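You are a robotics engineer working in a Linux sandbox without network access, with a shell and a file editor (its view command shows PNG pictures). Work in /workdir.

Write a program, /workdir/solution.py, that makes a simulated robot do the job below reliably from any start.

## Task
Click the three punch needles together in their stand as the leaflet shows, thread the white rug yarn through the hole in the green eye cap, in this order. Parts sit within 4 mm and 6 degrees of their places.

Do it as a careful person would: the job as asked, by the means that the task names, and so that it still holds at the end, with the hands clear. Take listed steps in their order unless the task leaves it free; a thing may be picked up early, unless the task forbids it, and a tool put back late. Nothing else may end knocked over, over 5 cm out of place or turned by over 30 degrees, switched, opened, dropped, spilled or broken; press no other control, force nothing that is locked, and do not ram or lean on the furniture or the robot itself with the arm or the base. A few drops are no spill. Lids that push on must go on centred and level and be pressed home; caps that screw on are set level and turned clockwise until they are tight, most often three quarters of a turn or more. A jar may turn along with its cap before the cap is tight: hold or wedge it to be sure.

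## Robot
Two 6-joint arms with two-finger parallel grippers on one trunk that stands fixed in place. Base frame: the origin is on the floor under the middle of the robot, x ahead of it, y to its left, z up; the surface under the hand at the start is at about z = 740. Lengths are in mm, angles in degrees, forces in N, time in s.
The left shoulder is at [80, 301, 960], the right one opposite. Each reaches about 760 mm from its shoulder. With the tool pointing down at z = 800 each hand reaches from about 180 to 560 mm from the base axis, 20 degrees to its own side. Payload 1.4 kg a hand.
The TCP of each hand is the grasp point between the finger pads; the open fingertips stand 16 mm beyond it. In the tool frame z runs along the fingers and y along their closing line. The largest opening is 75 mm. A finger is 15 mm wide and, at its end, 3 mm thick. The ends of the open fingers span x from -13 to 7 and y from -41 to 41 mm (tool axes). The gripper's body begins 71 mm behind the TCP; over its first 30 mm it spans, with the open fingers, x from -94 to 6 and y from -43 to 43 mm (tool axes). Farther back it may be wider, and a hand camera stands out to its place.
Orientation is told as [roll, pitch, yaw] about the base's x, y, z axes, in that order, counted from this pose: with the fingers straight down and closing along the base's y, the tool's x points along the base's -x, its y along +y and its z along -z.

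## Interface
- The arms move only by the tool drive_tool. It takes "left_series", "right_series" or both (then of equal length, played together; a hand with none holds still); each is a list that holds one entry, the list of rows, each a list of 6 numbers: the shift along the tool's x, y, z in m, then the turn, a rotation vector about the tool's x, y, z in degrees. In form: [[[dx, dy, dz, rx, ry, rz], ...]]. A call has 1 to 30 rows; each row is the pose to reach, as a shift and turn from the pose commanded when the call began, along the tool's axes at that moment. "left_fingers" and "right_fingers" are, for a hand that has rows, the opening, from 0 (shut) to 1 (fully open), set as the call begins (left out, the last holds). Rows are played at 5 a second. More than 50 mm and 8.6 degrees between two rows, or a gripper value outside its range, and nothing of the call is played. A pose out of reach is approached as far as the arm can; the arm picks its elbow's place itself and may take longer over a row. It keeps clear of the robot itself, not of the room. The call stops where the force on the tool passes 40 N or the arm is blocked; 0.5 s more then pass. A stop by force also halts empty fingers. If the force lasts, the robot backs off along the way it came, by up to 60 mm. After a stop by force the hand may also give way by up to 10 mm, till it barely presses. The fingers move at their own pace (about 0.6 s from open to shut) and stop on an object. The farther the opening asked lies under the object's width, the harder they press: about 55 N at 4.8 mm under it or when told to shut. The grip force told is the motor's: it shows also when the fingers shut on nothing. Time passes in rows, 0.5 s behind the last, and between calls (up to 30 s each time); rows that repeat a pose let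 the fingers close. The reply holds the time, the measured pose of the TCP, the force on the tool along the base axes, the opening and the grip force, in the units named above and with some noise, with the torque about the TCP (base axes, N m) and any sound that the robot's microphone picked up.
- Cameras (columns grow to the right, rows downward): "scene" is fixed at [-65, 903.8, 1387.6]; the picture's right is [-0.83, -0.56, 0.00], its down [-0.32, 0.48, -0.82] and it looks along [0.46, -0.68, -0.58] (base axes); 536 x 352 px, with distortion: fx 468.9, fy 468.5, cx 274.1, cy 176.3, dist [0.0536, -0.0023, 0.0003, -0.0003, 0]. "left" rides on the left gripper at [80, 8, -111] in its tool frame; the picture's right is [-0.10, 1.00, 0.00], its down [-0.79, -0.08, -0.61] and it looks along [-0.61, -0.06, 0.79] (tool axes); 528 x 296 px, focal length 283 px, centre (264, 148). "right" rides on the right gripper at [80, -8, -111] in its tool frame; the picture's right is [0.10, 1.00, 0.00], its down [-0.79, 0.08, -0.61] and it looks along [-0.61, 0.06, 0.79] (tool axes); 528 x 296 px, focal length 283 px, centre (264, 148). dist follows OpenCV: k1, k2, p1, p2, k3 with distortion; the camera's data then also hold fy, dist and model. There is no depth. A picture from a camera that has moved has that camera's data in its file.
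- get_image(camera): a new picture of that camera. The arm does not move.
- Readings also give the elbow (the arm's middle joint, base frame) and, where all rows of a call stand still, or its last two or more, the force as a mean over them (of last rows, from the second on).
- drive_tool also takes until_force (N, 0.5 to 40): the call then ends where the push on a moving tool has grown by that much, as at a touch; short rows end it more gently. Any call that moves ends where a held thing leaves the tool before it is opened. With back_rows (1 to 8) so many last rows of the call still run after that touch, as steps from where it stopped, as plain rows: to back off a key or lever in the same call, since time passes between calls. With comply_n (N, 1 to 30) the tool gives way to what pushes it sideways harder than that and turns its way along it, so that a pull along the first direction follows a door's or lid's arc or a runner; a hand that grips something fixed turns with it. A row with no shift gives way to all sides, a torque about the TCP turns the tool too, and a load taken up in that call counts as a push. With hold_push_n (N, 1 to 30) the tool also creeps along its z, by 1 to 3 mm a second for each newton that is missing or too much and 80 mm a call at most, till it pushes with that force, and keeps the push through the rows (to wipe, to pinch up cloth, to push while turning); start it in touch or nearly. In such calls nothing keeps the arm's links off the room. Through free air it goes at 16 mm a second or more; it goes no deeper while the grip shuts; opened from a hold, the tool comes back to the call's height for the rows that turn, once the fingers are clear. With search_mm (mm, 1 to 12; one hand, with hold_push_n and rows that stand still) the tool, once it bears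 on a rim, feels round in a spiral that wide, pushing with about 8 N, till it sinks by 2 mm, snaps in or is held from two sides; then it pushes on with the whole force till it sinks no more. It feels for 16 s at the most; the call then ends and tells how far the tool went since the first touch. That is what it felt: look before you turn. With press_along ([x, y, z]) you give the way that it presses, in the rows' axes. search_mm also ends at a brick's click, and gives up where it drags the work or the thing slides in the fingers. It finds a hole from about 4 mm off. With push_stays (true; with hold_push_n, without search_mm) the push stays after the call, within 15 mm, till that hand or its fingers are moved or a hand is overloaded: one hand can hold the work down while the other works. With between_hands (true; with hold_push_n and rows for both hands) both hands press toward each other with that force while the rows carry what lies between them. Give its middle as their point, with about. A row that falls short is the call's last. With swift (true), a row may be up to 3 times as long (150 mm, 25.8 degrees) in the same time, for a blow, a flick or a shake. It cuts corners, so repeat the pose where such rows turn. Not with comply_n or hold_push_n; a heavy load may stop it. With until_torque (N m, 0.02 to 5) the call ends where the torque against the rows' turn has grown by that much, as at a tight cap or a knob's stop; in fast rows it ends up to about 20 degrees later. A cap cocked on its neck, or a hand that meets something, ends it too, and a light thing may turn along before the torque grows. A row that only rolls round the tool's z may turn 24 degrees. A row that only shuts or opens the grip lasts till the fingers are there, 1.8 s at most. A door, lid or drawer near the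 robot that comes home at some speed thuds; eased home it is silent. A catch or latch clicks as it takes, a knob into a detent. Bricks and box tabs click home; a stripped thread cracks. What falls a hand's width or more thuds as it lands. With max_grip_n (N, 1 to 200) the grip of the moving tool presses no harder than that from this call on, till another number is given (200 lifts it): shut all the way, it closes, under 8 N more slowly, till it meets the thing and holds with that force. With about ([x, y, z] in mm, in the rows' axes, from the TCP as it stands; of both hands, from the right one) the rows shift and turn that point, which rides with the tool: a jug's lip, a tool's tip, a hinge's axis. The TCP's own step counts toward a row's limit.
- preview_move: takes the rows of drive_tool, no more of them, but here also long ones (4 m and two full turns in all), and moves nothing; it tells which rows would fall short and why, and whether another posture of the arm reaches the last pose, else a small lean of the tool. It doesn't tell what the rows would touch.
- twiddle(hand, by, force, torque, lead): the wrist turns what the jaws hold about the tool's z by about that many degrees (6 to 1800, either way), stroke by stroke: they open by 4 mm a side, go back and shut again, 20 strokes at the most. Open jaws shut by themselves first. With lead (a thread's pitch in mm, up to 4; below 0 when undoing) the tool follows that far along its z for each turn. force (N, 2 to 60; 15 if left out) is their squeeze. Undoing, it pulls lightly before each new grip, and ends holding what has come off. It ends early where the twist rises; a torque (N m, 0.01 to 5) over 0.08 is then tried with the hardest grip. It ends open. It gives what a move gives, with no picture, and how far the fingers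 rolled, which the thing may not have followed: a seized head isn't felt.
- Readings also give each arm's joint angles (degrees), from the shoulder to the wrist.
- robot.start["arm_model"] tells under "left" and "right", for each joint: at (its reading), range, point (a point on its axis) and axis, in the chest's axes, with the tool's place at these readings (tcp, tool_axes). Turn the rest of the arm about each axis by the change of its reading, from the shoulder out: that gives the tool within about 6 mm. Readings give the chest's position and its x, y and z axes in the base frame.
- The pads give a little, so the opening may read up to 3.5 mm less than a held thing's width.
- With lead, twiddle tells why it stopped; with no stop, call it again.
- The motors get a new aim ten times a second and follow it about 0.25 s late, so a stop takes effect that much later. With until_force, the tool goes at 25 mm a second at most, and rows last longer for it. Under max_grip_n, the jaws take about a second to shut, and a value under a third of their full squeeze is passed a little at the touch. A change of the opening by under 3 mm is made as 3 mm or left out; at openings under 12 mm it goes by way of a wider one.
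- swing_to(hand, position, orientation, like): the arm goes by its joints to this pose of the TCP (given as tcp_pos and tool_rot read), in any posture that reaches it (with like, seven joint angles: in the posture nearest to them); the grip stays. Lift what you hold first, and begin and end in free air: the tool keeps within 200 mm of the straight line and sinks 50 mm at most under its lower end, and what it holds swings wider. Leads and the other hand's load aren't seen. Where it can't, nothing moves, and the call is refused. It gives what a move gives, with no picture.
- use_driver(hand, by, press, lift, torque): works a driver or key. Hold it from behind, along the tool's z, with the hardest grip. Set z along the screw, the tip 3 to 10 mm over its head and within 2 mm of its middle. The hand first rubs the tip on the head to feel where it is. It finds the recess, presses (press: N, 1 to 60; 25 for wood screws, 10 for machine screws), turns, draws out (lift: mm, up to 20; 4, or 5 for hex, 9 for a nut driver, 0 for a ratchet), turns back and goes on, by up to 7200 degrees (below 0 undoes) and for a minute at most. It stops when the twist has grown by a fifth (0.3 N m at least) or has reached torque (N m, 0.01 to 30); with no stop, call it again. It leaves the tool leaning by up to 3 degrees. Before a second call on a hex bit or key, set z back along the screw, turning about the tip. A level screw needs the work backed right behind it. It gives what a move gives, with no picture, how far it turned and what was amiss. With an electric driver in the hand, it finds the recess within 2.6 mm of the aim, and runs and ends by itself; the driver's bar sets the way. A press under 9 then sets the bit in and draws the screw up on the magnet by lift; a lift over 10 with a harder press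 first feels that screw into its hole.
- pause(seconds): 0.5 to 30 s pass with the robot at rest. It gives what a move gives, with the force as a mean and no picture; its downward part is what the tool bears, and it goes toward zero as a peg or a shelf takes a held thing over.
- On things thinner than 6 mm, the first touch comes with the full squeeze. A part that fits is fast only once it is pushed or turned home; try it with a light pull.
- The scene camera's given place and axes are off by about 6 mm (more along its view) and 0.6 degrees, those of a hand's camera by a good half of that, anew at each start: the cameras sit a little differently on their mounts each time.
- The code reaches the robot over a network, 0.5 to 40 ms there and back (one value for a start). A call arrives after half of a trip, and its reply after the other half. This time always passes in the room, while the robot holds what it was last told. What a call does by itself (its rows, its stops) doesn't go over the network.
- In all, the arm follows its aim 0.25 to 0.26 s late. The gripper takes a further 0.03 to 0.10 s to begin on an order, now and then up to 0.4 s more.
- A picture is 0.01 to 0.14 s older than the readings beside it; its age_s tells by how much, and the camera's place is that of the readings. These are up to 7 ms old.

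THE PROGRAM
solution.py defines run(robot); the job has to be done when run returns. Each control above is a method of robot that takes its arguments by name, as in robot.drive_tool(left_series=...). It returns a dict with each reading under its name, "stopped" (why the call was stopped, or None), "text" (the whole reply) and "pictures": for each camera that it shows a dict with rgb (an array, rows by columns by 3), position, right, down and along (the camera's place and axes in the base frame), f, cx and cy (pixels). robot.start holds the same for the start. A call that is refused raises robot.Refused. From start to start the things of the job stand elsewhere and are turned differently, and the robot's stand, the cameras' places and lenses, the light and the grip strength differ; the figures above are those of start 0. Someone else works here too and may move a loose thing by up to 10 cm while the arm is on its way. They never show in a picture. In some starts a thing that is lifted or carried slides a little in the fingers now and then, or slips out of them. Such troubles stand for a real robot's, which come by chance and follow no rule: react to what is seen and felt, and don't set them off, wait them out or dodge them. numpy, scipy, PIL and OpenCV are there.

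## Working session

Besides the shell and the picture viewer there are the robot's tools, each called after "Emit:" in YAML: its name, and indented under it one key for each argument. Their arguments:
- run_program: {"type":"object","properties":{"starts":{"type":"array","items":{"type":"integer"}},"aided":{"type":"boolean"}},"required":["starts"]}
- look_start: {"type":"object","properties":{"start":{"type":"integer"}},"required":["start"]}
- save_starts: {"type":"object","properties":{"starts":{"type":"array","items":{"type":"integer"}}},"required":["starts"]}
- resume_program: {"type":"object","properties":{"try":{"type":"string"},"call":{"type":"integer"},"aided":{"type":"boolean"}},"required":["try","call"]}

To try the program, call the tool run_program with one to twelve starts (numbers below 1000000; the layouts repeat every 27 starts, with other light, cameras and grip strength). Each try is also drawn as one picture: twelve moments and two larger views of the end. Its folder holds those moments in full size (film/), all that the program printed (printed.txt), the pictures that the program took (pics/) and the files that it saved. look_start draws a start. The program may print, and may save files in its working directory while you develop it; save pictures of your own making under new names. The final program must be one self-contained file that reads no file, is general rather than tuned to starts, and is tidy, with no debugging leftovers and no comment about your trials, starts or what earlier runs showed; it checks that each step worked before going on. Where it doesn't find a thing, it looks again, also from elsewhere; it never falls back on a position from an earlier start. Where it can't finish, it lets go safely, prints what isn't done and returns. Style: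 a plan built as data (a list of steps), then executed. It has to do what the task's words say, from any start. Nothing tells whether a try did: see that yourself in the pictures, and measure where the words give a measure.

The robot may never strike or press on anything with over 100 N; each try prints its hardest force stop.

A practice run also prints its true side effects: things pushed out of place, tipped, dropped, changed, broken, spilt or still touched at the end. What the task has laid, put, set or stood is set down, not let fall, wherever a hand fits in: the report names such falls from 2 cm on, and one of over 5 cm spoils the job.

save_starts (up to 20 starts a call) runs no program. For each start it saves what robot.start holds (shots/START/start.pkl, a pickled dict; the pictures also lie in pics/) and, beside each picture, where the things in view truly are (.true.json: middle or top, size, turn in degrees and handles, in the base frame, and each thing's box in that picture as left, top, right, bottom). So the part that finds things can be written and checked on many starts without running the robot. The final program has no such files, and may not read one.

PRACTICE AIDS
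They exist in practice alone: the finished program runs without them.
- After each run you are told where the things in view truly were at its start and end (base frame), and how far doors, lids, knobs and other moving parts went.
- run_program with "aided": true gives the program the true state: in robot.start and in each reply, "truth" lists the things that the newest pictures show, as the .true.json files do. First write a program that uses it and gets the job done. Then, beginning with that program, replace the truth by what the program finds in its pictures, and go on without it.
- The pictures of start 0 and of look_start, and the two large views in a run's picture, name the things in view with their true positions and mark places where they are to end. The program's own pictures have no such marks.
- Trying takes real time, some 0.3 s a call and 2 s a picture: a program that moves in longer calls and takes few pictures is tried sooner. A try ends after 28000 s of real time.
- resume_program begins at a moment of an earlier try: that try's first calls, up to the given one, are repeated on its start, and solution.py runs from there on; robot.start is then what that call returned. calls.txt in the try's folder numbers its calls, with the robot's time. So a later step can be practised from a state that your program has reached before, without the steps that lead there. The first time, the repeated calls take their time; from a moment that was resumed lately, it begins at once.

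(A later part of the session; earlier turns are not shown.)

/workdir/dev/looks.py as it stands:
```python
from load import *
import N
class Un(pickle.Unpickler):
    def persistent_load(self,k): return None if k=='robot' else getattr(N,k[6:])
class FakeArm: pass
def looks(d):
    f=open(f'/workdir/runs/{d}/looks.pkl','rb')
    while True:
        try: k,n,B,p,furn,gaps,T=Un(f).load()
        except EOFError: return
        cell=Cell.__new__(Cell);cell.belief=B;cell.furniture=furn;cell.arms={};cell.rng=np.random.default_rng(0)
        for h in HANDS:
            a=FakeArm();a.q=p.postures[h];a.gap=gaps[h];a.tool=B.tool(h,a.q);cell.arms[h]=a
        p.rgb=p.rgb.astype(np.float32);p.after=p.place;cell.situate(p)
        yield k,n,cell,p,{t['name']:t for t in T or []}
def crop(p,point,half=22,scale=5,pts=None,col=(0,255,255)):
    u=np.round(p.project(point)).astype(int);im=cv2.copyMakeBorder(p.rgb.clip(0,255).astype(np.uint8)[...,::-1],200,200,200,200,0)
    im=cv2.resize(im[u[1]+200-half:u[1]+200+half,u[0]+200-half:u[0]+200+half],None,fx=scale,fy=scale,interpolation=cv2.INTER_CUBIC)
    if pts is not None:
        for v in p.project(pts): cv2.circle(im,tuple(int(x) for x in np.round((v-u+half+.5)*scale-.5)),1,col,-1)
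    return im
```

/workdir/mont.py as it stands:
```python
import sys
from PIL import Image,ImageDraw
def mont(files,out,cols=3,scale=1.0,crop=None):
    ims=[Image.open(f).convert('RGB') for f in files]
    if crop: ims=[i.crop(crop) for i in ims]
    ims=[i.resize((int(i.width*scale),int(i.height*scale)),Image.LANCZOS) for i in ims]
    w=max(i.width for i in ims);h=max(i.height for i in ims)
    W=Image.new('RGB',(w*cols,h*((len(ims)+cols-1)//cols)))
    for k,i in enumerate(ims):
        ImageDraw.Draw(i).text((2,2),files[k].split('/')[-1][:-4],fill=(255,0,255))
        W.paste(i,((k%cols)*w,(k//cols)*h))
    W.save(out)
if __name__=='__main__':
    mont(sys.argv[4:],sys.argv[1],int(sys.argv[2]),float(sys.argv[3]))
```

```bash
cd /workdir && python3 mont.py v/m.png 2 1.5 runs/031_start0/pics/{735,737,750,753}_left.png && cat src/pc_thread.py
```

```text
# ---------------------------------------------------------------- threading the eye

EYED = "green cap"
YARN_ROOT = at(7, 0, 14.3)  # where yarn that was pinched off the table leaves the fingers, in the tool frame
YARN_PAD = np.array([-2.0, 0, 10])  # where the fingers take an end that stands free
YARN_OUT, YARN_OPENING, PULL_LENGTH, ENOUGH_THROUGH = 32, 14.0, 65.0, 40.0
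STRAIGHT_END = carry(YARN_ROOT, np.arange(YARN_OUT)[:, None] * [1, 0, 0])


def eye_of(cell):
    """The middle of the eye, with x along its hole."""
    return cell.place(EYED) @ at(z=EYE_CENTRE)


def eye_shapes(cell):
    return [cell.shape(EYED), Box(eye_of(cell), np.array([2.0, 2 * EYE_RADIUS + 2, 2 * EYE_RADIUS + 2]))]


def frame_toward(way):
    """The attitude of a tool that points down with its x along a direction."""
    return frame_along(way)[..., [2, 0, 1]] * [1, -1, -1]


def scatter_about(rng, frame, limits, count):
    """Random attitudes, turned from a frame about its z, y and x in turn by at most the limits."""
    z, y, x = (rng.uniform(-1, 1, (count, 3)) * limits).T
    return frame @ about(2, z) @ about(1, y) @ about(0, x)


def offering(attitudes, point, spot):
    """Tool poses that bring a point of the tool to a spot."""
    return pose(attitudes, spot - spin(attitudes, point))


def plan_take(cell, hand, far, firm):
    """The score and the tool pose of the best way to pinch an end that has come through the eye."""
    count, rng, along = 4000, cell.rng, unit(far[-1] - far[0])
    attitudes = scatter_about(rng, frame_toward(along), (0, 0, 100), count) @ about(2, rng.uniform(-30, 30, count))
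    attitudes = attitudes @ about(1, rng.uniform(-65, 65, count)) @ about(2, rng.choice([0, 180], count))
    spots = rng.integers(len(far) // 3, len(far) - 1, count)
    tools = offering(attitudes, YARN_PAD, far[spots])
    scores = ease(cell, hand, np.array([tools @ at(z=-30), tools, shifted(tools, 15 * along)]), YARN_OPENING,
                  cell.shapes([EYED, "yarn"]), eye_shapes(cell) + firm)
    scores *= np.minimum(1, (len(far) - spots) / 9) * (1 - np.abs(attitudes[..., 1] @ along))
    return scores.max(), tools[scores.argmax()]


def plan_feed(cell, hand, held):
    """The score, direction and attitude of the best way to push an end, held as given, into the eye.

    A way counts for more when the other hand can take the end over behind the eye.
    """
    eye, offers = eye_of(cell), [(0, None, None)]
    for way, liking in ((rot(eye)[:, 0], 1), (-rot(eye)[:, 0], 0.7)):
        attitudes = scatter_about(cell.rng, frame_toward(way), (38, 38, 125), 6000)
        slant = np.hypot(angle_between(spin(attitudes, held[-1] - held[-9]), way), 0.6 * angle_between(attitudes[..., 0], way))
        attitudes, slant = attitudes[slant < 40], slant[slant < 40]
        inside = offering(attitudes, held[4], pos(eye))
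        stations = np.array([offering(attitudes, held[-1], pos(eye) - 14 * way), inside, inside @ at(-4, 0, -30)])
        scores = ease(cell, hand, stations, 3.0, cell.shapes([EYED, "yarn"]), eye_shapes(cell)) / (1 + (slant / 22) ** 2)
        scores *= liking * np.minimum(1 - attitudes[:, 2, 2] / 1.3, 1)
        for _ in range(3):
            if scores.max(initial=0) > 0:
                k = scores.argmax()
                holder = arm_shapes(hand, cell.arms[hand].joints_for(inside[k]), inside[k], 0)
                take, _ = plan_take(cell, OTHER[hand], carry(inside[k], held[4:]), holder)
                offers.append((scores[k] * min(1, 0.4 + 1.5 * take), way, attitudes[k]))
                scores *= angle_between(attitudes[..., 2], attitudes[k, :, 2]) > 25
    return max(offers, key=lambda offer: offer[0])


def plan_pull(cell, hand, way):
    """The end pose of the best way for a pinching hand to draw the yarn on, away from the eye."""
    count, rng, tool = 2500, cell.rng, cell.arms[hand].tool
    aside, length = rng.uniform(-75, 75, count), rng.uniform(0.2, 1, count) * PULL_LENGTH
    slope, bend = rng.uniform(-0.7, 0.2, count), rng.normal(size=(count, 3)) * 20
    moves = length[:, None] * unit(heading(bearing(way) + aside) + slope[:, None] * UP)
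    stations = [offering(turn(f * bend) @ rot(tool), YARN_PAD, carry(tool, YARN_PAD) + f * moves) for f in (0.2, 0.4, 0.7, 1)]
    scores = ease(cell, hand, np.array([*stations, stations[-1] @ at(z=-25)]), 6.0, cell.shapes([EYED, "yarn"]), eye_shapes(cell))
    scores *= (length / PULL_LENGTH) ** 2 / (1 + (aside / 70) ** 2 + (slope + 0.45) ** 2 + (norm(bend) / 100) ** 2)
    if not scores.any():
        raise Trouble("there is no room to draw the yarn on")
    return stations[-1][scores.argmax()]


def pinching(spots, ways):
    """Tool poses with the fingertips on the table at spots and with x along directions."""
    return offering(frame_toward(ways), FINGER_TIP.mean(0), spots * [1, 1, 0] + (TABLE + 0.5) * UP)


def pinch_at(line, out, side):
    """The pose that pinches a line so far from its end, which then stands out on the given side of the tool's x."""
    front, back = point_along(line, [out, out + 14])
    return pinching((front + back) / 2, side * (front - back))


def pinch_ease(cell, hand, tools):
    return ease(cell, hand, from_above(shifted(tools, 3.5 * UP)), YARN_OPENING, cell.shapes(["yarn"]))


def pinch_yarn(cell, hand, out, side):
    """Pinch the yarn off the table, and tell how much of it then stands out before the fingers."""
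    arm = cell.arms[hand]

    def target(height):
        return shifted(pinch_at(cell.yarn, out, side), height * UP)

    cell.park(OTHER[hand])
    arm.set_fingers(YARN_OPENING)
    cell.go(hand, arm.joints_for(target(35)))
    if out == YARN_OUT and side > 0:
        closer = retrace(cell.look(hand), cell.yarn)
        if closer is None or norm(closer[0] - cell.yarn[0]) > 15:
            raise Trouble("the end of the yarn is not where it was")
        cell.yarn = closer
    arm.slide(target(7))
    arm.settle(target(6), FINGER_TIP.mean(0), 1.2)
    arm.hold_still(3)
    free = arm.force[2]
    for height in (3, 1, -0.5, -2, -3.5, -5, -6.5):
        arm.creep(target(height), FINGER_TIP.mean(0), rows=3)
        arm.hold_still(3)
        if height < 0 and arm.force[2] > max(4.5, free + 2):
            break
    arm.set_fingers(0)
    arm.hold_still(2)
    cell.yarn_hand = hand
    arm.slide(shifted(arm.tool, HOVER * UP))
    return carry(inverse(arm.tool), trace_end([cell.look(hand)], arm.tool @ YARN_ROOT))


def lay_yarn(cell, side=1):
    """Lay the held yarn down where its end can be taken for the eye."""
    hand = cell.yarn_hand
    arm, spots = cell.arms[hand], free_spots(cell, 4000, 55, ["yarn"])
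    ways = unit(spots - cell.yarn[len(cell.yarn) // 2]) * [1, 1, 0]
    ways = heading(bearing(ways) + cell.rng.uniform(-75, 75, len(spots)))
    places, feeds = pinching(spots, side * ways), {other: plan_feed(cell, other, STRAIGHT_END)[0] for other in HANDS}
    scores = np.max([both(pinch_ease(cell, other, pinching(spots, ways)), feeds[other]) for other in HANDS], 0) + 0.02
    for drawn in (0, -50):
        scores = np.minimum(scores, pinch_ease(cell, hand, shifted(places, drawn * ways)))
    scores /= 1 + (norm(spots - cell.yarn[-1]) / 450) ** 6 + norm(spots - cell.yarn[0]) / 1000
    if not scores.any():
        raise Trouble("there is no place to lay the yarn")
    place, way = places[scores.argmax()], ways[scores.argmax()]
    cell.go(hand, arm.joints_for(shifted(place, HOVER * UP - 50 * way)), 20.0)
    arm.slide(shifted(place, 8 * UP - 50 * way), shifted(place, 4 * UP))
    cell.yarn_hand, cell.yarn = None, carry(place, FINGER_TIP.mean(0)) + np.arange(YARN_OUT + 7, -30, -4)[:, None] * way
    let_go(cell, hand, YARN_OPENING)


def take_yarn(cell):
    """Take the yarn near its end with a hand that can bring it to the eye, if need be by way of a better place."""
    feeds = {hand: plan_feed(cell, hand, STRAIGHT_END)[0] for hand in HANDS}
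    for relays_left in (3, 2, 1, 0):
        find_yarn(cell)
        outs = [out for out in (YARN_OUT, 70, 110, 160, 220) if out == YARN_OUT or out + 20 < length_of(cell.yarn)]
        ways = {(hand, out, side): pinch_ease(cell, hand, pinch_at(cell.yarn, out, side)[None])[0]
                for hand, out, side in itertools.product(HANDS, outs, (1, -1))}
        score, hand = max((both(ways[hand, YARN_OUT, 1], feeds[hand]), hand) for hand in HANDS)
        direct = score > (min(EASY_ENOUGH, 0.6 * max(feeds.values())) if relays_left else 0)
        hand, out, side = (hand, YARN_OUT, 1) if direct else max(ways, key=lambda way: min(ways[way], 0.3) / way[1])
        if ways[hand, out, side] <= 0:
            break
        held = pinch_yarn(cell, hand, out, side)
        if direct and 20 < len(held) < 48:
            return
        lay_yarn(cell, side)
    raise Trouble("the end of the yarn cannot be taken", "yarn")


def beyond_eye(cell, way, hands):
    """The yarn behind the eye, from there to its tip; None unless it passes through the hole."""
    pictures = watch(cell, pos(eye_of(cell)) + 8 * way, way, hands)
    root, local = pose(frame_toward(way), pos(eye_of(cell))), grid(np.arange(-3.0, 7), 12)
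    value = yarn_likeness(pictures, carry(root, local)).mean(0)
    crossing = local[3].reshape(-1, 3)[value.argmax()]
    if value.max() < 0.35 or norm(crossing) > 4.5:
        return None
    return trace_end(pictures, root @ pose(about(1, -25), crossing), 20)


def feed_yarn(cell):
    """Push the held end into the eye as far as the fingers can go."""
    hand = cell.yarn_hand
    arm, watcher = cell.arms[hand], OTHER[hand]
    held = carry(inverse(arm.tool), trace_end([cell.look(hand)], arm.tool @ YARN_ROOT))
    way, attitude = None, None

    def target(point, before):
        return offering(attitude, point, pos(eye_of(cell)) - before * way)

    for _ in range(6):
        if not 16 < len(held) < 52:
            raise Trouble("the yarn has slipped in the fingers", "yarn")
        if way is None or angle_between(attitude @ (held[-1] - held[-9]), way) > 30:
            _, way, attitude = plan_feed(cell, hand, held)
            if way is None:
                raise Trouble("the yarn cannot be brought to the eye", "yarn")
            cell.park(watcher)
            cell.go(hand, arm.joints_for(shifted(target(held[-1], 22), 12 * UP)), 20.0)
        cell.look(hand)
        arm.slide(target(held[-1], 14))
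        pictures = [cell.look(hand), *watch(cell, carry(arm.tool, held[len(held) // 2]), way, (watcher,))]
        held = carry(inverse(arm.tool), trace_end(pictures, arm.tool @ YARN_ROOT))
        if len(held) <= 16 or angle_between(attitude @ (held[-1] - held[-9]), way) > 40:
            continue
        arm.settle(target(held[-1], 4), held[-1], 0.9, LAX)
        for point in (*held[-4:8:-6], held[4]):
            arm.creep(target(point, 0), point, LAX, 5)
        far = beyond_eye(cell, way, (watcher,))
        if far is not None and length_of(far) > 0.5 * len(held):
            cell.yarn_way, cell.far_end = way, far
            return
        arm.slide(target(held[-1], 14), pace=5)
    raise Trouble("the yarn does not go into the eye", "yarn")


def leave_yarn(cell, hand):
    """Let go of the yarn at the eye and back away from it."""
    arm = cell.arms[hand]
    arm.set_fingers(8)
    cell.yarn_hand = None
    arm.slide(arm.tool @ at(-3, 0, -27), pace=5)
    cell.park(hand)


def draw_yarn(cell):
    """Take the end behind the eye and draw it on until it hangs there by itself."""
    way, far = cell.yarn_way, cell.far_end
    top = pos(eye_of(cell)) - 20 * UP
    cell.furniture["yarn"] = [Rod(top + 25 * side * way, top + 45 * side * way - 130 * UP, 12) for side in (-1, 1)]
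    for _ in range(5):
        holder = cell.yarn_hand
        firm = cell.arm_shapes(holder) if holder else []
        (score, tool), hand = max(((plan_take(cell, hand, far, firm), hand) for hand in HANDS if hand != holder),
                                  key=lambda offer: offer[0][0])
        if score > (0.08 if holder else 0):
            arm, grasp = cell.arms[hand], inverse(eye_of(cell)) @ tool
            if not holder:
                cell.park(OTHER[hand])
            arm.set_fingers(YARN_OPENING)
            cell.go(hand, arm.joints_for(tool @ at(z=-30)))
            cell.look(hand)
            arm.slide(eye_of(cell) @ grasp @ at(z=-10), pace=6)
            cell.look(hand)
            arm.slide(eye_of(cell) @ grasp, pace=4)
            arm.settle(eye_of(cell) @ grasp, YARN_PAD, 1.2, LAX)
            arm.set_fingers(0)
            if holder:
                leave_yarn(cell, holder)
            arm.slide(plan_pull(cell, hand, way), pace=5)
            holder = hand
        if holder:
            leave_yarn(cell, holder)
        far = beyond_eye(cell, way, HANDS)
        if far is None:
            far = beyond_eye(cell, way, HANDS)
        if far is None or len(far) < 5:
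            raise Trouble("the yarn has come out of the eye", "yarn")
        if length_of(far) > ENOUGH_THROUGH:
            return
    raise Trouble("the yarn cannot be drawn far enough through the eye")
```

View /workdir/v/m.png

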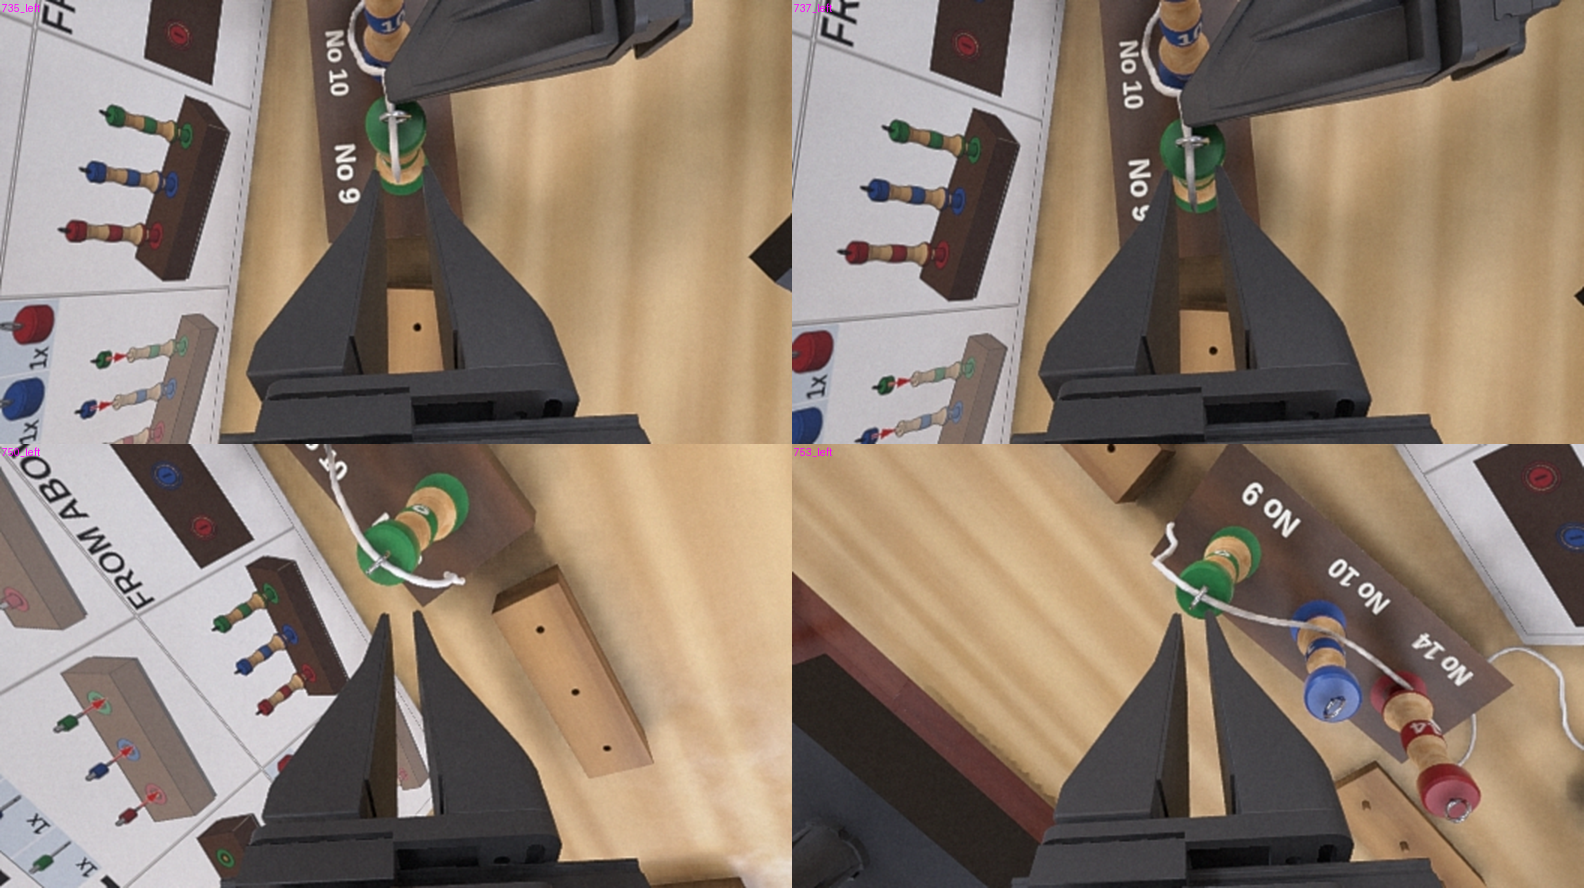

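```bash
cd /workdir
grep -v "^ *fingers\|checkpoint" runs/031_start18/log.txt | cut -c1-170 | head -230 | tail -215; cat dev/trace.py
```

```text
  TROUBLE the stand is not to be found
PRINT Could not look the table over: the stand is not to be found
>recover [call 35]
>survey [call 36]
  look 15 l found 0 missed [] 
  look 16 l found 0 missed [] 
  look 17 l found 0 missed [] 
  look 18 l found 0 missed [] 
  look 19 l found 0 missed [] 
  look 20 l found 0 missed [] 
  look 21 l found 0 missed [] 
  look 22 l found 0 missed [] 
  look 23 l found 0 missed [] 
  look 24 r found 0 missed [] 
  look 25 r found 0 missed [] 
  look 26 r found 0 missed [] 
  look 27 r found 0 missed [] 
  look 28 r found 0 missed [] 
  look 29 r found 0 missed [] 
  look 30 r found 0 missed [] 
  look 31 r found 0 missed [] 
  look 32 r found 0 missed [] 
  look 33 l found 0 missed [] 
  look 34 l found 0 missed [] 
  look 35 l found 0 missed [] 
  look 36 l found 0 missed [] 
known 9 missing {'red cap'} furniture ['leaflet', 'skein', 'point block', 'handle rest', 'beyond'] [0.85 0.65 0.36] yarn (array([ 480., -147.,  742.]), 204)
>set_in_place blue point [call 92]
  >locate blue point [call 92]
    >confirm_part blue point [call 92]
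      look 37 l found 4 missed [] blue point: 44/68 moved 0.3 err [0.1 0.4 0.2] tilt 90/90 yaw -84 z 748
      look 38 l found 4 missed [] blue point: 71/72 moved 0.4 err [0.1 0.4 0.2] tilt 90/90 yaw -84 z 748
      >note_parts blue point [call 96]
   direct left -75 90.0 0.0
  >pick blue point left p-75 r90 s1.24 [call 96]
    >close_on blue point left p-75 r90 s1.24 [call 96]
      look 39 l found 4 missed [] blue point: 48/68 moved 0.1 err [-0.5  0.3  0.1] tilt 90/90 yaw -84 z 748
      look 40 l found 3 missed [] blue point: 37/66 moved 0.1 err [-0.4  0.3  0.1] tilt 90/90 yaw -84 z 748
    look 41 l found 3 missed ['blue point'] blue point: - moved 0.7 err [-1.4  0.3  0.3] tilt 90/90 yaw -84 z 799
  >lay_down blue point [call 113]
    look 42 l found 4 missed ['blue point'] blue point: - moved 1.4 err [-1.4  0.5  1.2] tilt 90/90 yaw -43 z 797
  >locate blue point [call 120]
    >confirm_part blue point [call 120]
      look 43 l found 2 missed ['blue point', 'blue cap'] blue point: - moved 0.0 err [ 5.4 -5.6  0.2] tilt 90/90 yaw -43 z 748
      look 44 l found 4 missed [] blue point: 64/72 moved 6.6 err [-0.1  1.7  0.3] tilt 90/90 yaw -43 z 748
      >note_parts blue point [call 124]
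   direct left 55 270.0 1.2
  >pick blue point left p55 r270 s1.20 [call 124]
    >close_on blue point left p55 r270 s1.20 [call 124]
      look 45 l found 4 missed [] blue point: 67/72 moved 0.2 err [0.1 1.1 0.2] tilt 90/90 yaw -43 z 748
      look 46 l found 4 missed [] blue point: 66/72 moved 0.1 err [0.1 1.  0.2] tilt 90/90 yaw -43 z 748
    look 47 l found 4 missed [] blue point: 52/53 moved 1.3 err [-0.9  0.2 -0.1] tilt 88/90 yaw -43 z 798
  >seat blue point [call 140]
    look 48 l found 3 missed ['blue point'] blue point: - moved 1.6 err [ 0.4  0.  -0.4] tilt 1/2 yaw 110 z 843
    look 49 r found 4 missed ['blue point'] blue point: - moved 0.1 err [-0.1  0.6  0.3] tilt 0/2 yaw 110 z 825
    look 50 l found 2 missed ['blue point', 'blue handle'] blue point: - moved 0.7 err [-0.1  0.5 -0.4] tilt 0/2 yaw 110 z 825
    TROUBLE the blue point does not sit in the fingers as it did
  TROUBLE the blue point does not sit in the fingers as it did
PRINT Could not put the blue point in its place: the blue point does not sit in the fingers as it did
>recover [call 147]
  >put_aside blue point [call 151]
    >lay_down blue point [call 151]
      look 51 l found 5 missed [] blue point: 51/53 moved 0.7 err [-0.3  1.2 -0.8] tilt 89/92 yaw -62 z 799
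>set_in_place blue point [call 162]
  >locate blue point [call 162]
    >confirm_part blue point [call 162]
      look 52 l found 3 missed [] blue point: 59/70 moved 1.5 err [0.  0.6 0.3] tilt 90/90 yaw -52 z 748
      look 53 l found 5 missed ['green cap'] blue point: 41/66 moved 0.4 err [-0.2  0.6  0.2] tilt 90/90 yaw -52 z 748
      >note_parts blue point [call 166]
   direct left 55 270.0 1.2
  >pick blue point left p55 r270 s1.20 [call 166]
    >close_on blue point left p55 r270 s1.20 [call 166]
      look 54 l found 5 missed [] blue point: 69/72 moved 0.2 err [-0.4  0.4  0.2] tilt 90/90 yaw -52 z 748
      look 55 l found 4 missed [] blue point: 62/72 moved 0.1 err [-0.4  0.5  0.1] tilt 89/90 yaw -52 z 748
    look 56 l found 5 missed [] blue point: 51/53 moved 0.7 err [-1.2  1.1 -0.4] tilt 87/90 yaw -54 z 797
  >seat blue point [call 178]
    look 57 l found 3 missed ['blue point'] blue point: - moved 1.4 err [-0.1 -0.1  0.2] tilt 0/4 yaw 112 z 838
    look 58 r found 5 missed [] blue point: 24/52 moved 0.5 err [ 0.6  0.5 -0.3] tilt 3/3 yaw 112 z 825
    look 59 l found 2 missed ['blue point', 'blue handle'] blue point: - moved 1.0 err [ 0.3  0.1 -0.2] tilt 3/3 yaw 112 z 824
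    look 60 r found 5 missed [] blue point: 28/49 moved 0.7 err [ 0.5  0.1 -0.3] tilt 1/1 yaw 112 z 818
    look 61 l found 3 missed ['blue point'] blue point: - moved 1.0 err [ 0.6 -0.8 -0.5] tilt 1/1 yaw 112 z 818
    look 62 r found 5 missed [] blue point: 26/47 moved 0.6 err [ 0.3 -0.3 -0.4] tilt 1/1 yaw 112 z 818
    look 63 l found 3 missed ['blue point'] blue point: - moved 0.2 err [ 0.4 -0.5 -0.4] tilt 1/1 yaw 112 z 818
  >check_seated blue point [call 198]
    look 64 l found 3 missed ['blue point'] blue point: - moved 0.1 err [-0.  -0.   0.5] tilt 0/0 yaw 112 z 782
    look 65 l found 4 missed [] blue point: 30/30 moved 0.3 err [-0.2  0.2  0.5] tilt 0/0 yaw 112 z 782
>set_in_place red point [call 202]
  >locate red point [call 202]
    >confirm_part red point [call 202]
      look 66 l found 1 missed [] red point: 53/68 moved 0.2 err [1.7 0.4 0.2] tilt 89/90 yaw -148 z 748
      look 67 l found 1 missed [] red point: 51/68 moved 0.1 err [1.7 0.6 0.3] tilt 90/90 yaw -148 z 748
      >note_parts red point [call 206]
   direct left -90 90.0 0.0
  >pick red point left p-90 r90 s0.21 [call 206]
    >close_on red point left p-90 r90 s0.21 [call 206]
      look 68 l found 2 missed [] red point: 49/54 moved 0.3 err [2.1 0.6 0.3] tilt 90/90 yaw -148 z 748
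      look 69 l found 2 missed [] red point: 46/53 moved 0.1 err [2.1 0.7 0.3] tilt 90/90 yaw -148 z 748
    look 70 l found 2 missed [] red point: 44/48 moved 0.3 err [ 2.   1.  -1.1] tilt 86/87 yaw -147 z 796
  >lay_down red point [call 219]
    look 71 l found 2 missed [] red point: 43/48 moved 0.6 err [ 0.8  2.4 -2.3] tilt 89/91 yaw -173 z 801
  >locate red point [call 226]
    >confirm_part red point [call 226]
      look 72 l found 2 missed [] red point: 46/54 moved 2.8 err [0.9 0.8 0.3] tilt 90/90 yaw -171 z 748
      look 73 l found 1 missed [] red point: 63/68 moved 0.2 err [1.  1.1 0.3] tilt 90/90 yaw -171 z 748
      >note_parts red point [call 230]
   direct left 60 270.0 1.2
  >pick red point left p60 r270 s1.20 [call 230]
    >close_on red point left p60 r270 s1.20 [call 230]
      look 74 l found 1 missed [] red point: 63/66 moved 0.5 err [0.5 1.  0.3] tilt 90/90 yaw -171 z 748
      look 75 l found 1 missed [] red point: 56/68 moved 0.2 err [0.8 1.  0.3] tilt 90/90 yaw -171 z 748
    look 76 l found 1 missed [] red point: 43/49 moved 0.4 err [ 0.5  1.2 -0.2] tilt 89/90 yaw -171 z 798
  >seat red point [call 244]
    look 77 l found 4 missed ['red point'] red point: - moved 1.3 err [-0.7  1.4  0.1] tilt 1/2 yaw -157 z 836
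    look 78 r found 2 missed [] red point: 26/48 moved 1.7 err [0.2 0.5 0.2] tilt 2/2 yaw -157 z 823
    look 79 l found 2 missed ['red point', 'blue handle', 'green handle'] red point: - moved 1.0 err [ 0.4  0.1 -0.6] tilt 2/2 yaw -157 z 823
    look 80 r found 2 missed [] red point: 26/49 moved 1.7 err [ 0.5  0.1 -0.7] tilt 1/1 yaw -158 z 818
    look 81 l found 3 missed ['blue handle'] red point: 23/49 moved 1.1 err [ 0.5 -0.9 -0.4] tilt 1/1 yaw -158 z 818
    look 82 r found 2 missed [] red point: 30/48 moved 0.5 err [ 0.8 -0.9 -0.1] tilt 1/1 yaw -157 z 816
    look 83 l found 3 missed ['blue handle'] red point: 24/49 moved 0.8 err [ 1.1 -1.6 -0. ] tilt 1/1 yaw -157 z 816
  >check_seated red point [call 268]
    look 84 l found 6 missed ['red point'] red point: - moved 0.0 err [ 0.3 -0.   0.5] tilt 0/0 yaw -158 z 784
    look 85 l found 4 missed [] red point: 30/30 moved 0.4 err [-0.   0.1  0.5] tilt 0/0 yaw -158 z 784
>set_in_place green point [call 272]
  >locate green point [call 272]
    >confirm_part green point [call 272]
      look 86 l found 1 missed [] green point: 69/74 moved 0.3 err [1.6 1.2 0.3] tilt 90/90 yaw 117 z 748
      look 87 l found 3 missed [] green point: 68/76 moved 0.3 err [1.3 1.3 0.2] tilt 90/90 yaw 117 z 748
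      >note_parts green point [call 276]
   direct left 90 270.0 0.0
  >pick green point left p90 r270 s1.25 [call 276]
    >close_on green point left p90 r270 s1.25 [call 276]
      look 88 l found 1 missed [] green point: 68/76 moved 0.3 err [0.6 1.7 0.4] tilt 90/90 yaw 117 z 748
      look 89 l found 1 missed [] green point: 65/76 moved 0.1 err [0.7 1.6 0.4] tilt 90/90 yaw 117 z 748
    look 90 l found 1 missed [] green point: 37/52 moved 0.9 err [ 1.3  1.3 -0.1] tilt 92/90 yaw 117 z 798
  >lay_down green point [call 291]
    look 91 l found 4 missed [] green point: 41/56 moved 1.4 err [ 1.6  0.3 -1.9] tilt 86/88 yaw 52 z 798
  >locate green point [call 300]
    >confirm_part green point [call 300]
      look 92 l found 4 missed [] green point: 71/76 moved 0.7 err [1.4 0.6 0.3] tilt 90/90 yaw 52 z 748
      look 93 l found 1 missed [] green point: 66/74 moved 0.4 err [1.3 1.  0.4] tilt 90/90 yaw 52 z 748
      >note_parts green point [call 304]
   direct left 60 270.0 1.2
  >pick green point left p60 r270 s1.20 [call 304]
    >close_on green point left p60 r270 s1.20 [call 304]
      look 94 l found 1 missed [] green point: 74/74 moved 0.2 err [1.6 0.4 0.4] tilt 90/90 yaw 52 z 748
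      look 95 l found 1 missed [] green point: 69/74 moved 0.1 err [1.7 0.3 0.4] tilt 90/90 yaw 52 z 748
    look 96 l found 1 missed [] green point: 51/57 moved 0.5 err [ 1.1  1.5 -0.5] tilt 89/90 yaw 53 z 797
  >seat green point [call 316]
    look 97 l found 1 missed ['green point'] green point: - moved 1.2 err [-0.7  0.7 -0.6] tilt 0/2 yaw 39 z 842
    look 98 r found 5 missed [] green point: 37/56 moved 1.8 err [-0.1  0.   0.5] tilt 0/2 yaw 39 z 825
    look 99 l found 2 missed [] green point: 28/57 moved 0.6 err [ 0.2 -0.   0.1] tilt 1/2 yaw 39 z 825
    look 100 r found 5 missed [] green point: 27/54 moved 1.3 err [-0.5 -1.1 -0.3] tilt 2/2 yaw 39 z 821
    look 101 l found 2 missed [] green point: 29/57 moved 1.0 err [ 0.6 -1.4 -0.4] tilt 1/2 yaw 39 z 821
    look 102 r found 5 missed [] green point: 25/55 moved 0.6 err [0.2 0.6 0.5] tilt 4/2 yaw 39 z 818
    look 103 l found 2 missed [] green point: 27/59 moved 0.9 err [ 0.7 -0.1  0.3] tilt 4/2 yaw 39 z 818
  >check_seated green point [call 343]
    look 104 l found 4 missed [] green point: 30/30 moved 0.1 err [-0.2  0.  -0. ] tilt 0/0 yaw 42 z 781
>set_in_place blue handle [call 345]
  >locate blue handle [call 345]
    >confirm_part blue handle [call 345]
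      look 105 l found 1 missed [] blue handle: 58/66 moved 0.0 err [-1.4  0.4  0.1] tilt 92/93 yaw -62 z 753
      look 106 l found 1 missed [] blue handle: 67/74 moved 0.0 err [-1.4  0.4  0.1] tilt 92/93 yaw -62 z 753
      >note_parts blue handle [call 349]
   direct left 80 260.0 0.31
  >pick blue handle left p80 r260 s0.31 [call 349]
    >close_on blue handle left p80 r260 s0.31 [call 349]
      look 107 l found 1 missed [] blue handle: 63/71 moved 0.5 err [-1.2  0.   0.3] tilt 92/93 yaw -62 z 753
      look 108 l found 1 missed [] blue handle: 64/74 moved 0.1 err [-1.1  0.1  0.3] tilt 92/93 yaw -62 z 753
    look 109 l found 1 missed [] blue handle: 50/56 moved 0.9 err [-1.  -0.3  0.2] tilt 93/93 yaw -62 z 800
  >seat blue handle [call 367]
    look 110 l found 1 missed [] blue handle: 39/57 moved 0.9 err [-1.5  0.5 -1.7] tilt 0/1 yaw 164 z 886
    look 111 r found 4 missed [] blue handle: 42/55 moved 2.8 err [0.2 0.5 0.1] tilt 2/1 yaw 164 z 865
    look 112 l found 1 missed [] blue handle: 34/57 moved 0.9 err [ 0.5 -0.3  0. ] tilt 1/1 yaw 164 z 865
    look 113 r found 3 missed ['green cap'] blue handle: 41/53 moved 0.1 err [ 0.9  0.2 -0.3] tilt 0/0 yaw 164 z 860
    look 114 l found 1 missed [] blue handle: 38/57 moved 0.2 err [ 0.8 -0.  -0.4] tilt 0/0 yaw 164 z 860
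    look 115 r found 3 missed ['green cap'] blue handle: 40/53 moved 1.1 err [1.  0.8 0.1] tilt 0/0 yaw 164 z 859
    look 116 l found 1 missed [] blue handle: 36/57 moved 1.1 err [ 1.6 -0.1  0.6] tilt 0/0 yaw 164 z 859
  >check_seated blue handle [call 398]
    look 117 l found 3 missed [] blue handle: 63/74 moved 1.4 err [ 0.5 -0.2  0.1] tilt 0/0 yaw 165 z 846
>click blue handle [call 400]
  >plan_press blue handle [call 400]
   -> left p20 r80 s0.25
  >close_on blue handle left p20 r80 s0.25 [call 400]
    look 118 l found 4 missed [] blue handle: 24/42 moved 0.1 err [ 0.6 -0.2  0. ] tilt 0/0 yaw 165 z 846
    look 119 l found 3 missed ['blue handle'] blue handle: - moved 0.0 err [ 0.6 -0.2  0. ] tilt 0/0 yaw 165 z 846
    TROUBLE the fingers did not shut on the blue handle
  TROUBLE the fingers did not shut on the blue handle
PRINT Could not click the blue handle home: the fingers did not shut on the blue handle
>recover [call 412]
>click blue handle [call 414]
  >plan_press blue handle [call 414]
   -> left p20 r70 s0.25
  >close_on blue handle left p20 r70 s0.25 [call 414]
    look 120 l found 4 missed [] blue handle: 24/42 moved 0.5 err [-1.  -0.1 -0.1] tilt 0/0 yaw 153 z 846
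    look 121 l found 3 missed ['blue handle'] blue handle: - moved 0.0 err [-1.  -0.  -0.1] tilt 0/0 yaw 153 z 846
    TROUBLE the fingers did not shut on the blue handle
  TROUBLE the fingers did not shut on the blue handle
PRINT Could not click the blue handle home: the fingers did not shut on the blue handle
>recover [call 422]
>click blue handle [call 424]
  >plan_press blue handle [call 424]
   -> left p20 r50 s0.25
  >close_on blue handle left p20 r50 s0.25 [call 424]
    look 122 l found 4 missed [] blue handle: 24/42 moved 0.1 err [ 0.1 -0.1 -0.2] tilt 0/0 yaw 147 z 846
    look 123 l found 3 missed ['blue handle'] blue handle: - moved 0.0 err [ 0.2 -0.  -0.2] tilt 0/0 yaw 147 z 846
    TROUBLE the fingers did not shut on the blue handle
  TROUBLE the fingers did not shut on the blue handle
PRINT Could not click the blue handle home: the fingers did not shut on the blue handle
>recover [call 441]
>click blue handle [call 444]
  >plan_press blue handle [call 444]
   -> left p20 r90 s0.25
  >close_on blue handle left p20 r90 s0.25 [call 444]
    look 124 l found 4 missed [] blue handle: 25/42 moved 0.1 err [ 0.2 -0.  -0.2] tilt 0/0 yaw 149 z 846
    look 125 l found 4 missed ['blue handle', 'red cap'] blue handle: - moved 0.0 err [ 0.2 -0.  -0.2] tilt 0/0 yaw 149 z 846
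def truth_of(cell,name):
    for t in getattr(cell.robot,'last',{}).get('truth',[]) or []:
        if t['name']==tname(name): return t
import copy
LOOKS=[None]
def keep_look(cell,B,p,n):
    if LOOKS[0] is None: LOOKS[0]=open('looks.pkl','wb')
    q=copy.copy(p);q.rgb=p.rgb.astype(np.uint8);q.maps={};q.found={}
    Pick(LOOKS[0]).dump((SHOT[0]+1,n,B,q,cell.furniture,{h:a.gap for h,a in cell.arms.items()},cell.robot.last.get('truth')));LOOKS[0].flush()
DEPTH=[0];FOCUS=['']
def traced(fn,show=True):
    def call(*a,**k):
        args=[x for x in a if isinstance(x,(str,Grasp))];cell=a[0]
        if args and args[0] in THINGS: FOCUS[0]=args[0]
        log('  '*DEPTH[0]+f'>{fn.__name__}',*[f'{x.hand} p{x.pitch} r{x.roll:.0f} s{x.score:.2f}' if isinstance(x,Grasp) else x for x in args],f'[call {cell.robot.n}]');DEPTH[0]+=1
        try: r=fn(*a,**k)
        except Trouble as e: log('  '*DEPTH[0]+'TROUBLE',e);raise
        finally: DEPTH[0]-=1
        if isinstance(r,Grasp): log('  '*DEPTH[0]+' ->',f'{r.hand} p{r.pitch} r{r.roll:.0f} s{r.score:.2f}')
        return r
    return call
def trace_all(names):
    for n in names: globals()[n]=traced(globals()[n])
    look=Cell.look
    def new_look(cell,hand,*a,**k):
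        n=FOCUS[0];before=cell.place(n) if n in cell.known() else None
        B=copy.deepcopy(cell.belief);p=look(cell,hand,*a,**k);keep_look(cell,B,p,n);shot(cell,p,n.replace(' ','_'));msg=''
        if before is not None:
            t=truth_of(cell,n);ts=truth_of(cell,'stand')
            if ts: GAUGE[0]=centre_of('stand',cell.place('stand'))-ts['centre']
            P=cell.place(n);s=p.found.get(n)
            msg=f"{n}: {'%d/%d'%(s.hits,s.looked) if s else '-'} moved {norm(pos(P)-pos(before)):.1f}"
            if t: msg+=f" err {np.round(centre_of(n,P)-GAUGE[0]-t['centre'],1)} tilt {angle_between(P[:3,2],UP):.0f}/{t['tilt']} yaw {t['yaw']:.0f} z {t['centre'][2]:.0f}"
        log('  '*DEPTH[0]+f'look {SHOT[0]} {hand[0]} found {len(p.found)} missed {p.missed}',msg);return p
    Cell.look=new_look
    lean=Arm.lean
    def new_lean(arm,force,goal,point):
        try: lean(arm,force,goal,point)
        finally: log('  '*DEPTH[0]+f'lean {force} f',arm.force.round(1),'is',(-arm.miss(goal,point)).round(1),'lead',(arm.aim-arm.motor).round(1),'snaps',arm.snaps)
    Arm.lean=new_lean
    creep=Arm.creep
    def new_creep(arm,goal,point=(0,0,0),*a,**k):
        q=arm.q;creep(arm,goal,point,*a,**k)
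        if VERBOSE[0]: log('  '*DEPTH[0]+'creep',(-arm.miss(goal,point)).round(1),'f',arm.force.round(1),'dq',(arm.q-q).round(1))
    Arm.creep=new_creep
    fingers=Arm.set_fingers
    def new_fingers(arm,opening,**k):
        fingers(arm,opening,**k);log('  '*DEPTH[0]+f'fingers {arm.hand[0]} {opening} -> {arm.gap} f',arm.force.round(1))
    Arm.set_fingers=new_fingers
GAUGE=[np.zeros(3)];VERBOSE=[False]
```

```bash
cd /workdir && grep -v "checkpoint" runs/031_start18/log.txt | cut -c1-170 | sed -n '/>click blue handle/,$p' | grep -v ">plan_press\|>recover\|^  TROUBLE" | head -150 | awk 'NR<45 || /green handle/' | head -90; ls runs/031_start18/o11[89]* runs/031_start18/o14*; cat dev/ck.py
```

```text
>click blue handle [call 400]
   -> left p20 r80 s0.25
  >close_on blue handle left p20 r80 s0.25 [call 400]
    fingers l 30 -> 30.2 f [-3.4  1.7  0. ]
    look 118 l found 4 missed [] blue handle: 24/42 moved 0.1 err [ 0.6 -0.2  0. ] tilt 0/0 yaw 165 z 846
    look 119 l found 3 missed ['blue handle'] blue handle: - moved 0.0 err [ 0.6 -0.2  0. ] tilt 0/0 yaw 165 z 846
    fingers l 0 -> 0.0 f [-3.4  1.  -0.5]
    TROUBLE the fingers did not shut on the blue handle
PRINT Could not click the blue handle home: the fingers did not shut on the blue handle
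>click blue handle [call 414]
   -> left p20 r70 s0.25
  >close_on blue handle left p20 r70 s0.25 [call 414]
    fingers l 30 -> 29.9 f [1.7 1.5 0.8]
    look 120 l found 4 missed [] blue handle: 24/42 moved 0.5 err [-1.  -0.1 -0.1] tilt 0/0 yaw 153 z 846
    look 121 l found 3 missed ['blue handle'] blue handle: - moved 0.0 err [-1.  -0.  -0.1] tilt 0/0 yaw 153 z 846
    fingers l 0 -> 0.0 f [-0.   0.7  1.5]
    TROUBLE the fingers did not shut on the blue handle
PRINT Could not click the blue handle home: the fingers did not shut on the blue handle
>click blue handle [call 424]
   -> left p20 r50 s0.25
  >close_on blue handle left p20 r50 s0.25 [call 424]
    fingers l 30 -> 29.9 f [2.1 1.2 1. ]
    look 122 l found 4 missed [] blue handle: 24/42 moved 0.1 err [ 0.1 -0.1 -0.2] tilt 0/0 yaw 147 z 846
    look 123 l found 3 missed ['blue handle'] blue handle: - moved 0.0 err [ 0.2 -0.  -0.2] tilt 0/0 yaw 147 z 846
    fingers l 0 -> 21.2 f [-1.1  0.   0.3]
    TROUBLE the fingers did not shut on the blue handle
PRINT Could not click the blue handle home: the fingers did not shut on the blue handle
  fingers l 37.2 -> 37.1 f [-1.2  0.   0.4]
>click blue handle [call 444]
   -> left p20 r90 s0.25
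  >close_on blue handle left p20 r90 s0.25 [call 444]
    fingers l 30 -> 30.2 f [2.1 1.9 1.5]
    look 124 l found 4 missed [] blue handle: 25/42 moved 0.1 err [ 0.2 -0.  -0.2] tilt 0/0 yaw 149 z 846
    look 125 l found 4 missed ['blue handle', 'red cap'] blue handle: - moved 0.0 err [ 0.2 -0.  -0.2] tilt 0/0 yaw 149 z 846
    fingers l 0 -> 0.0 f [-0.9 -0.1  1.8]
    TROUBLE the fingers did not shut on the blue handle
PRINT Could not click the blue handle home: the fingers did not shut on the blue handle
>click blue handle [call 454]
   -> left p20 r110 s0.25
  >close_on blue handle left p20 r110 s0.25 [call 454]
    fingers l 30 -> 29.9 f [2.4 1.6 1.6]
    look 126 l found 5 missed [] blue handle: 21/42 moved 0.1 err [ 0.3 -0.  -0.2] tilt 0/0 yaw 149 z 846
    look 127 l found 3 missed ['blue handle', 'red cap'] blue handle: - moved 0.0 err [ 0.3 -0.  -0.2] tilt 0/0 yaw 149 z 846
    fingers l 0 -> 8.3 f [-2.   0.5  1.7]
>set_in_place green handle [call 570]
  >locate green handle [call 570]
    >confirm_part green handle [call 570]
      look 150 l found 3 missed [] green handle: 50/63 moved 0.0 err [-0.4  0.   0.2] tilt 93/93 yaw 140 z 753
      look 151 l found 4 missed [] green handle: 64/69 moved 0.1 err [-0.4 -0.   0.2] tilt 93/93 yaw 140 z 753
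      >note_parts green handle [call 574]
  >pick green handle left p90 r250 s0.04 [call 574]
    >close_on green handle left p90 r250 s0.04 [call 574]
      look 152 l found 0 missed ['stand', 'green point', 'green handle'] green handle: - moved 0.0 err [-1.  -0.2  0.3] tilt 93/93 yaw 140 z 753
      TROUBLE the green handle is not where it was
    TROUBLE the green handle is not where it was
PRINT Could not put the green handle in its place: the green handle is not where it was
>set_in_place green handle [call 580]
  >locate green handle [call 580]
    >confirm_part green handle [call 580]
      look 153 l found 1 missed ['green point', 'green handle'] green handle: - moved 0.0 err [-1.  -0.2  0.3] tilt 93/93 yaw 140 z 753
      look 154 l found 3 missed [] green handle: 47/56 moved 0.4 err [-0.7  0.1  0.2] tilt 93/93 yaw 140 z 753
      >note_parts green handle [call 584]
  >pick green handle left p90 r250 s0.02 [call 584]
    >close_on green handle left p90 r250 s0.02 [call 584]
      look 155 l found 0 missed ['stand', 'green point', 'green handle'] green handle: - moved 0.0 err [-1.3 -0.9  0.2] tilt 93/93 yaw 140 z 753
      TROUBLE the green handle is not where it was
    TROUBLE the green handle is not where it was
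PRINT Could not put the green handle in its place: the green handle is not where it was
>set_in_place green handle [call 591]
  >locate green handle [call 591]
    >confirm_part green handle [call 591]
      look 156 l found 3 missed [] green handle: 64/74 moved 0.3 err [-1.   0.2  0.2] tilt 93/93 yaw 140 z 753
      look 157 l found 0 missed ['stand', 'green point', 'green handle'] green handle: - moved 0.0 err [-1.   0.2  0.2] tilt 93/93 yaw 140 z 753
      >note_parts green handle [call 595]
    >note_parts green handle [call 605]
    >confirm_part green handle [call 605]
      look 162 l found 3 missed [] green handle: 33/40 moved 0.5 err [-0.1  0.2  0.3] tilt 93/93 yaw 140 z 753
      look 163 l found 3 missed [] green handle: 46/50 moved 0.2 err [-0.3  0.1  0.2] tilt 93/93 yaw 140 z 753
      >note_parts green handle [call 609]
  >pick green handle left p90 r250 s0.04 [call 609]
    >close_on green handle left p90 r250 s0.04 [call 609]
      look 164 l found 0 missed ['stand', 'green point', 'green handle'] green handle: - moved 0.0 err [-0.3  0.7  0.2] tilt 93/93 yaw 140 z 753
      TROUBLE the green handle is not where it was
    TROUBLE the green handle is not where it was
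PRINT Could not put the green handle in its place: the green handle is not where it was
>set_in_place green handle [call 615]
  >locate green handle [call 615]
runs/031_start18/o118_blue_handle.png
runs/031_start18/o119_blue_handle.png
runs/031_start18/o140_red_handle.png
runs/031_start18/o141_red_handle.png
runs/031_start18/o142_red_handle.png
runs/031_start18/o143_red_handle.png
runs/031_start18/o144_red_handle.png
runs/031_start18/o145_red_handle.png
runs/031_start18/o146_red_handle.png
runs/031_start18/o147_red_handle.png
runs/031_start18/o148_red_handle.png
runs/031_start18/o149_red_handle.png
from looks import *
import glob,plot,os
def ck(d,n=None):
    fs=sorted(glob.glob(f'/workdir/runs/{d}/ck_*.pkl'));f=fs[0] if n is None else [x for x in fs if int(x[-8:-4])<=n][-1]
    return Un(open(f,'rb')).load()[1]
def plan_image(cell,pics,s=None):
    for p in pics: cell.situate(p)
    tot=w=0
    for p in pics:
        im,k=in_plan(p,p.rgb,TABLE+5);k=k**3;tot=tot+im*k[...,None];w=w+k[...,None]
    im=cv2.resize((tot/(w+1e-9)).clip(0,255).astype(np.uint8)[...,::-1],None,fx=1.5,fy=1.5)
    px=lambda P:np.round(((np.asarray(P)[...,:2]-PLAN_CORNER)/PLAN_STEP+.5)*1.5).astype(np.int32)
    for n,shapes in list(cell.furniture.items())+[('stand',[cell.shape('stand')])]:
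        for b in shapes:
            if isinstance(b,Box): cv2.polylines(im,[cv2.convexHull(px(carry(b.place,np.array(list(itertools.product((-.5,.5),repeat=3)))*b.size)))],True,{'leaflet':(255,0,0),'skein':(0,0,255),'point block':(0,160,0),'handle rest':(255,0,255)}.get(n,(0,255,255)),1)
    for n in cell.known():
        if n in PARTS: cv2.circle(im,tuple(px(pos(cell.place(n)))),9,(0,0,0),1)
    if cell.yarn is not None: cv2.polylines(im,[px(cell.yarn)],False,(0,0,255),1);cv2.circle(im,tuple(px(cell.yarn[0])),4,(255,0,0),1)
    im=np.ascontiguousarray(np.rot90(im[:,::1][::-1],1)[:, :])
    if s is not None: cv2.putText(im,str(s),(5,20),0,.7,(0,0,255),2)
    return im
```

```bash
cd /workdir && python3 mont.py v/m.png 2 1.3 runs/031_start18/o{118,119,122,123,152,153}_*.png; cat dev/looks.py; cat dev/rec.py
```

```text
from load import *
import N
class Un(pickle.Unpickler):
    def persistent_load(self,k): return None if k=='robot' else getattr(N,k[6:])
class FakeArm: pass
def looks(d):
    f=open(f'/workdir/runs/{d}/looks.pkl','rb')
    while True:
        try: k,n,B,p,furn,gaps,T=Un(f).load()
        except EOFError: return
        cell=Cell.__new__(Cell);cell.belief=B;cell.furniture=furn;cell.arms={};cell.rng=np.random.default_rng(0)
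        for h in HANDS:
            a=FakeArm();a.q=p.postures[h];a.gap=gaps[h];a.tool=B.tool(h,a.q);cell.arms[h]=a
        p.rgb=p.rgb.astype(np.float32);p.after=p.place;cell.situate(p)
        yield k,n,cell,p,{t['name']:t for t in T or []}
def crop(p,point,half=22,scale=5,pts=None,col=(0,255,255)):
    u=np.round(p.project(point)).astype(int);im=cv2.copyMakeBorder(p.rgb.clip(0,255).astype(np.uint8)[...,::-1],200,200,200,200,0)
    im=cv2.resize(im[u[1]+200-half:u[1]+200+half,u[0]+200-half:u[0]+200+half],None,fx=scale,fy=scale,interpolation=cv2.INTER_CUBIC)
    if pts is not None:
        for v in p.project(pts): cv2.circle(im,tuple(int(x) for x in np.round((v-u+half+.5)*scale-.5)),1,col,-1)
    return im
import pickle,sys,time,traceback
sys.path.insert(0,'/workdir/dev')
class Recorder:
    """Logs every call and reply to rec.pkl."""
    def __init__(self,robot):
        self._r=robot;self.start=robot.start;self.Refused=robot.Refused;self._f=open('rec.pkl','wb');self.n=0
        pickle.dump(('start',{},dict(robot.start)),self._f)
    def __getattr__(self,name):
        def call(**kw):
            r=getattr(self._r,name)(**kw);self.n+=1;self.last=r
            pickle.dump((name,kw,dict(r,pictures=None)),self._f);self._f.flush();return r
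        return call
LOG=[None]
def log(*a):
    if LOG[0] is None: LOG[0]=open('log.txt','w')
    with np.printoptions(precision=2,suppress=True,linewidth=220): __import__("builtins").print(*a,file=LOG[0],flush=True)
class Pick(pickle.Pickler):
    def persistent_id(self,o):
        if isinstance(o,type) and globals().get(o.__name__) is o and o.__module__==Cell.__module__: return 'class:'+o.__name__
        if isinstance(o,Recorder): return 'robot'
class Unpick(pickle.Unpickler):
    def persistent_load(self,k): return self.robot if k=='robot' else globals()[k[6:]]
def checkpoint(cell,name,extra=None):
    with open(f'ck_{name}.pkl','wb') as f: Pick(f).dump((cell.robot.n,cell,extra))
    log('checkpoint',name,'call',cell.robot.n)
def restore(robot,path):
    u=Unpick(open(path,'rb'));u.robot=robot;n,cell,extra=u.load()
    if robot is not None: robot.n=n
    return cell,extra
def tname(n): return 'needle stand' if n=='stand' else n.replace(' point',' needle point').replace(' handle',' needle handle').replace(' cap',' eye cap')
def centre_of(name,T):
    if name=='stand': return carry(T,[0,0,-23])
    st=THINGS[name].stages;return carry(T,[0,0,(st[:,0].min()+st[:,1].max())/2])
def overlay(cell,p,scale=2):
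    im=cv2.resize(np.clip(p.rgb,0,255).astype(np.uint8),None,fx=scale,fy=scale,interpolation=cv2.INTER_CUBIC)
    for n in cell.known():
        T=cell.belief.place(n,p.postures)
        P=np.vstack([d.outline(carry(inverse(T),pos(p.place)))[0] for d in THINGS[n].drums]);P=carry(T,P);P=P[p.shows(P)]
        for u in p.project(P): cv2.circle(im,tuple(int(x) for x in np.round((u+.5)*scale-.5)),0,(255,255,0) if n in p.found else (255,0,255),-1)
    return im[...,::-1]
SHOT=[0]
def shot(cell,p,tag=''):
    SHOT[0]+=1;cv2.imwrite(f'o{SHOT[0]:03d}_{tag}.png',overlay(cell,p))
```

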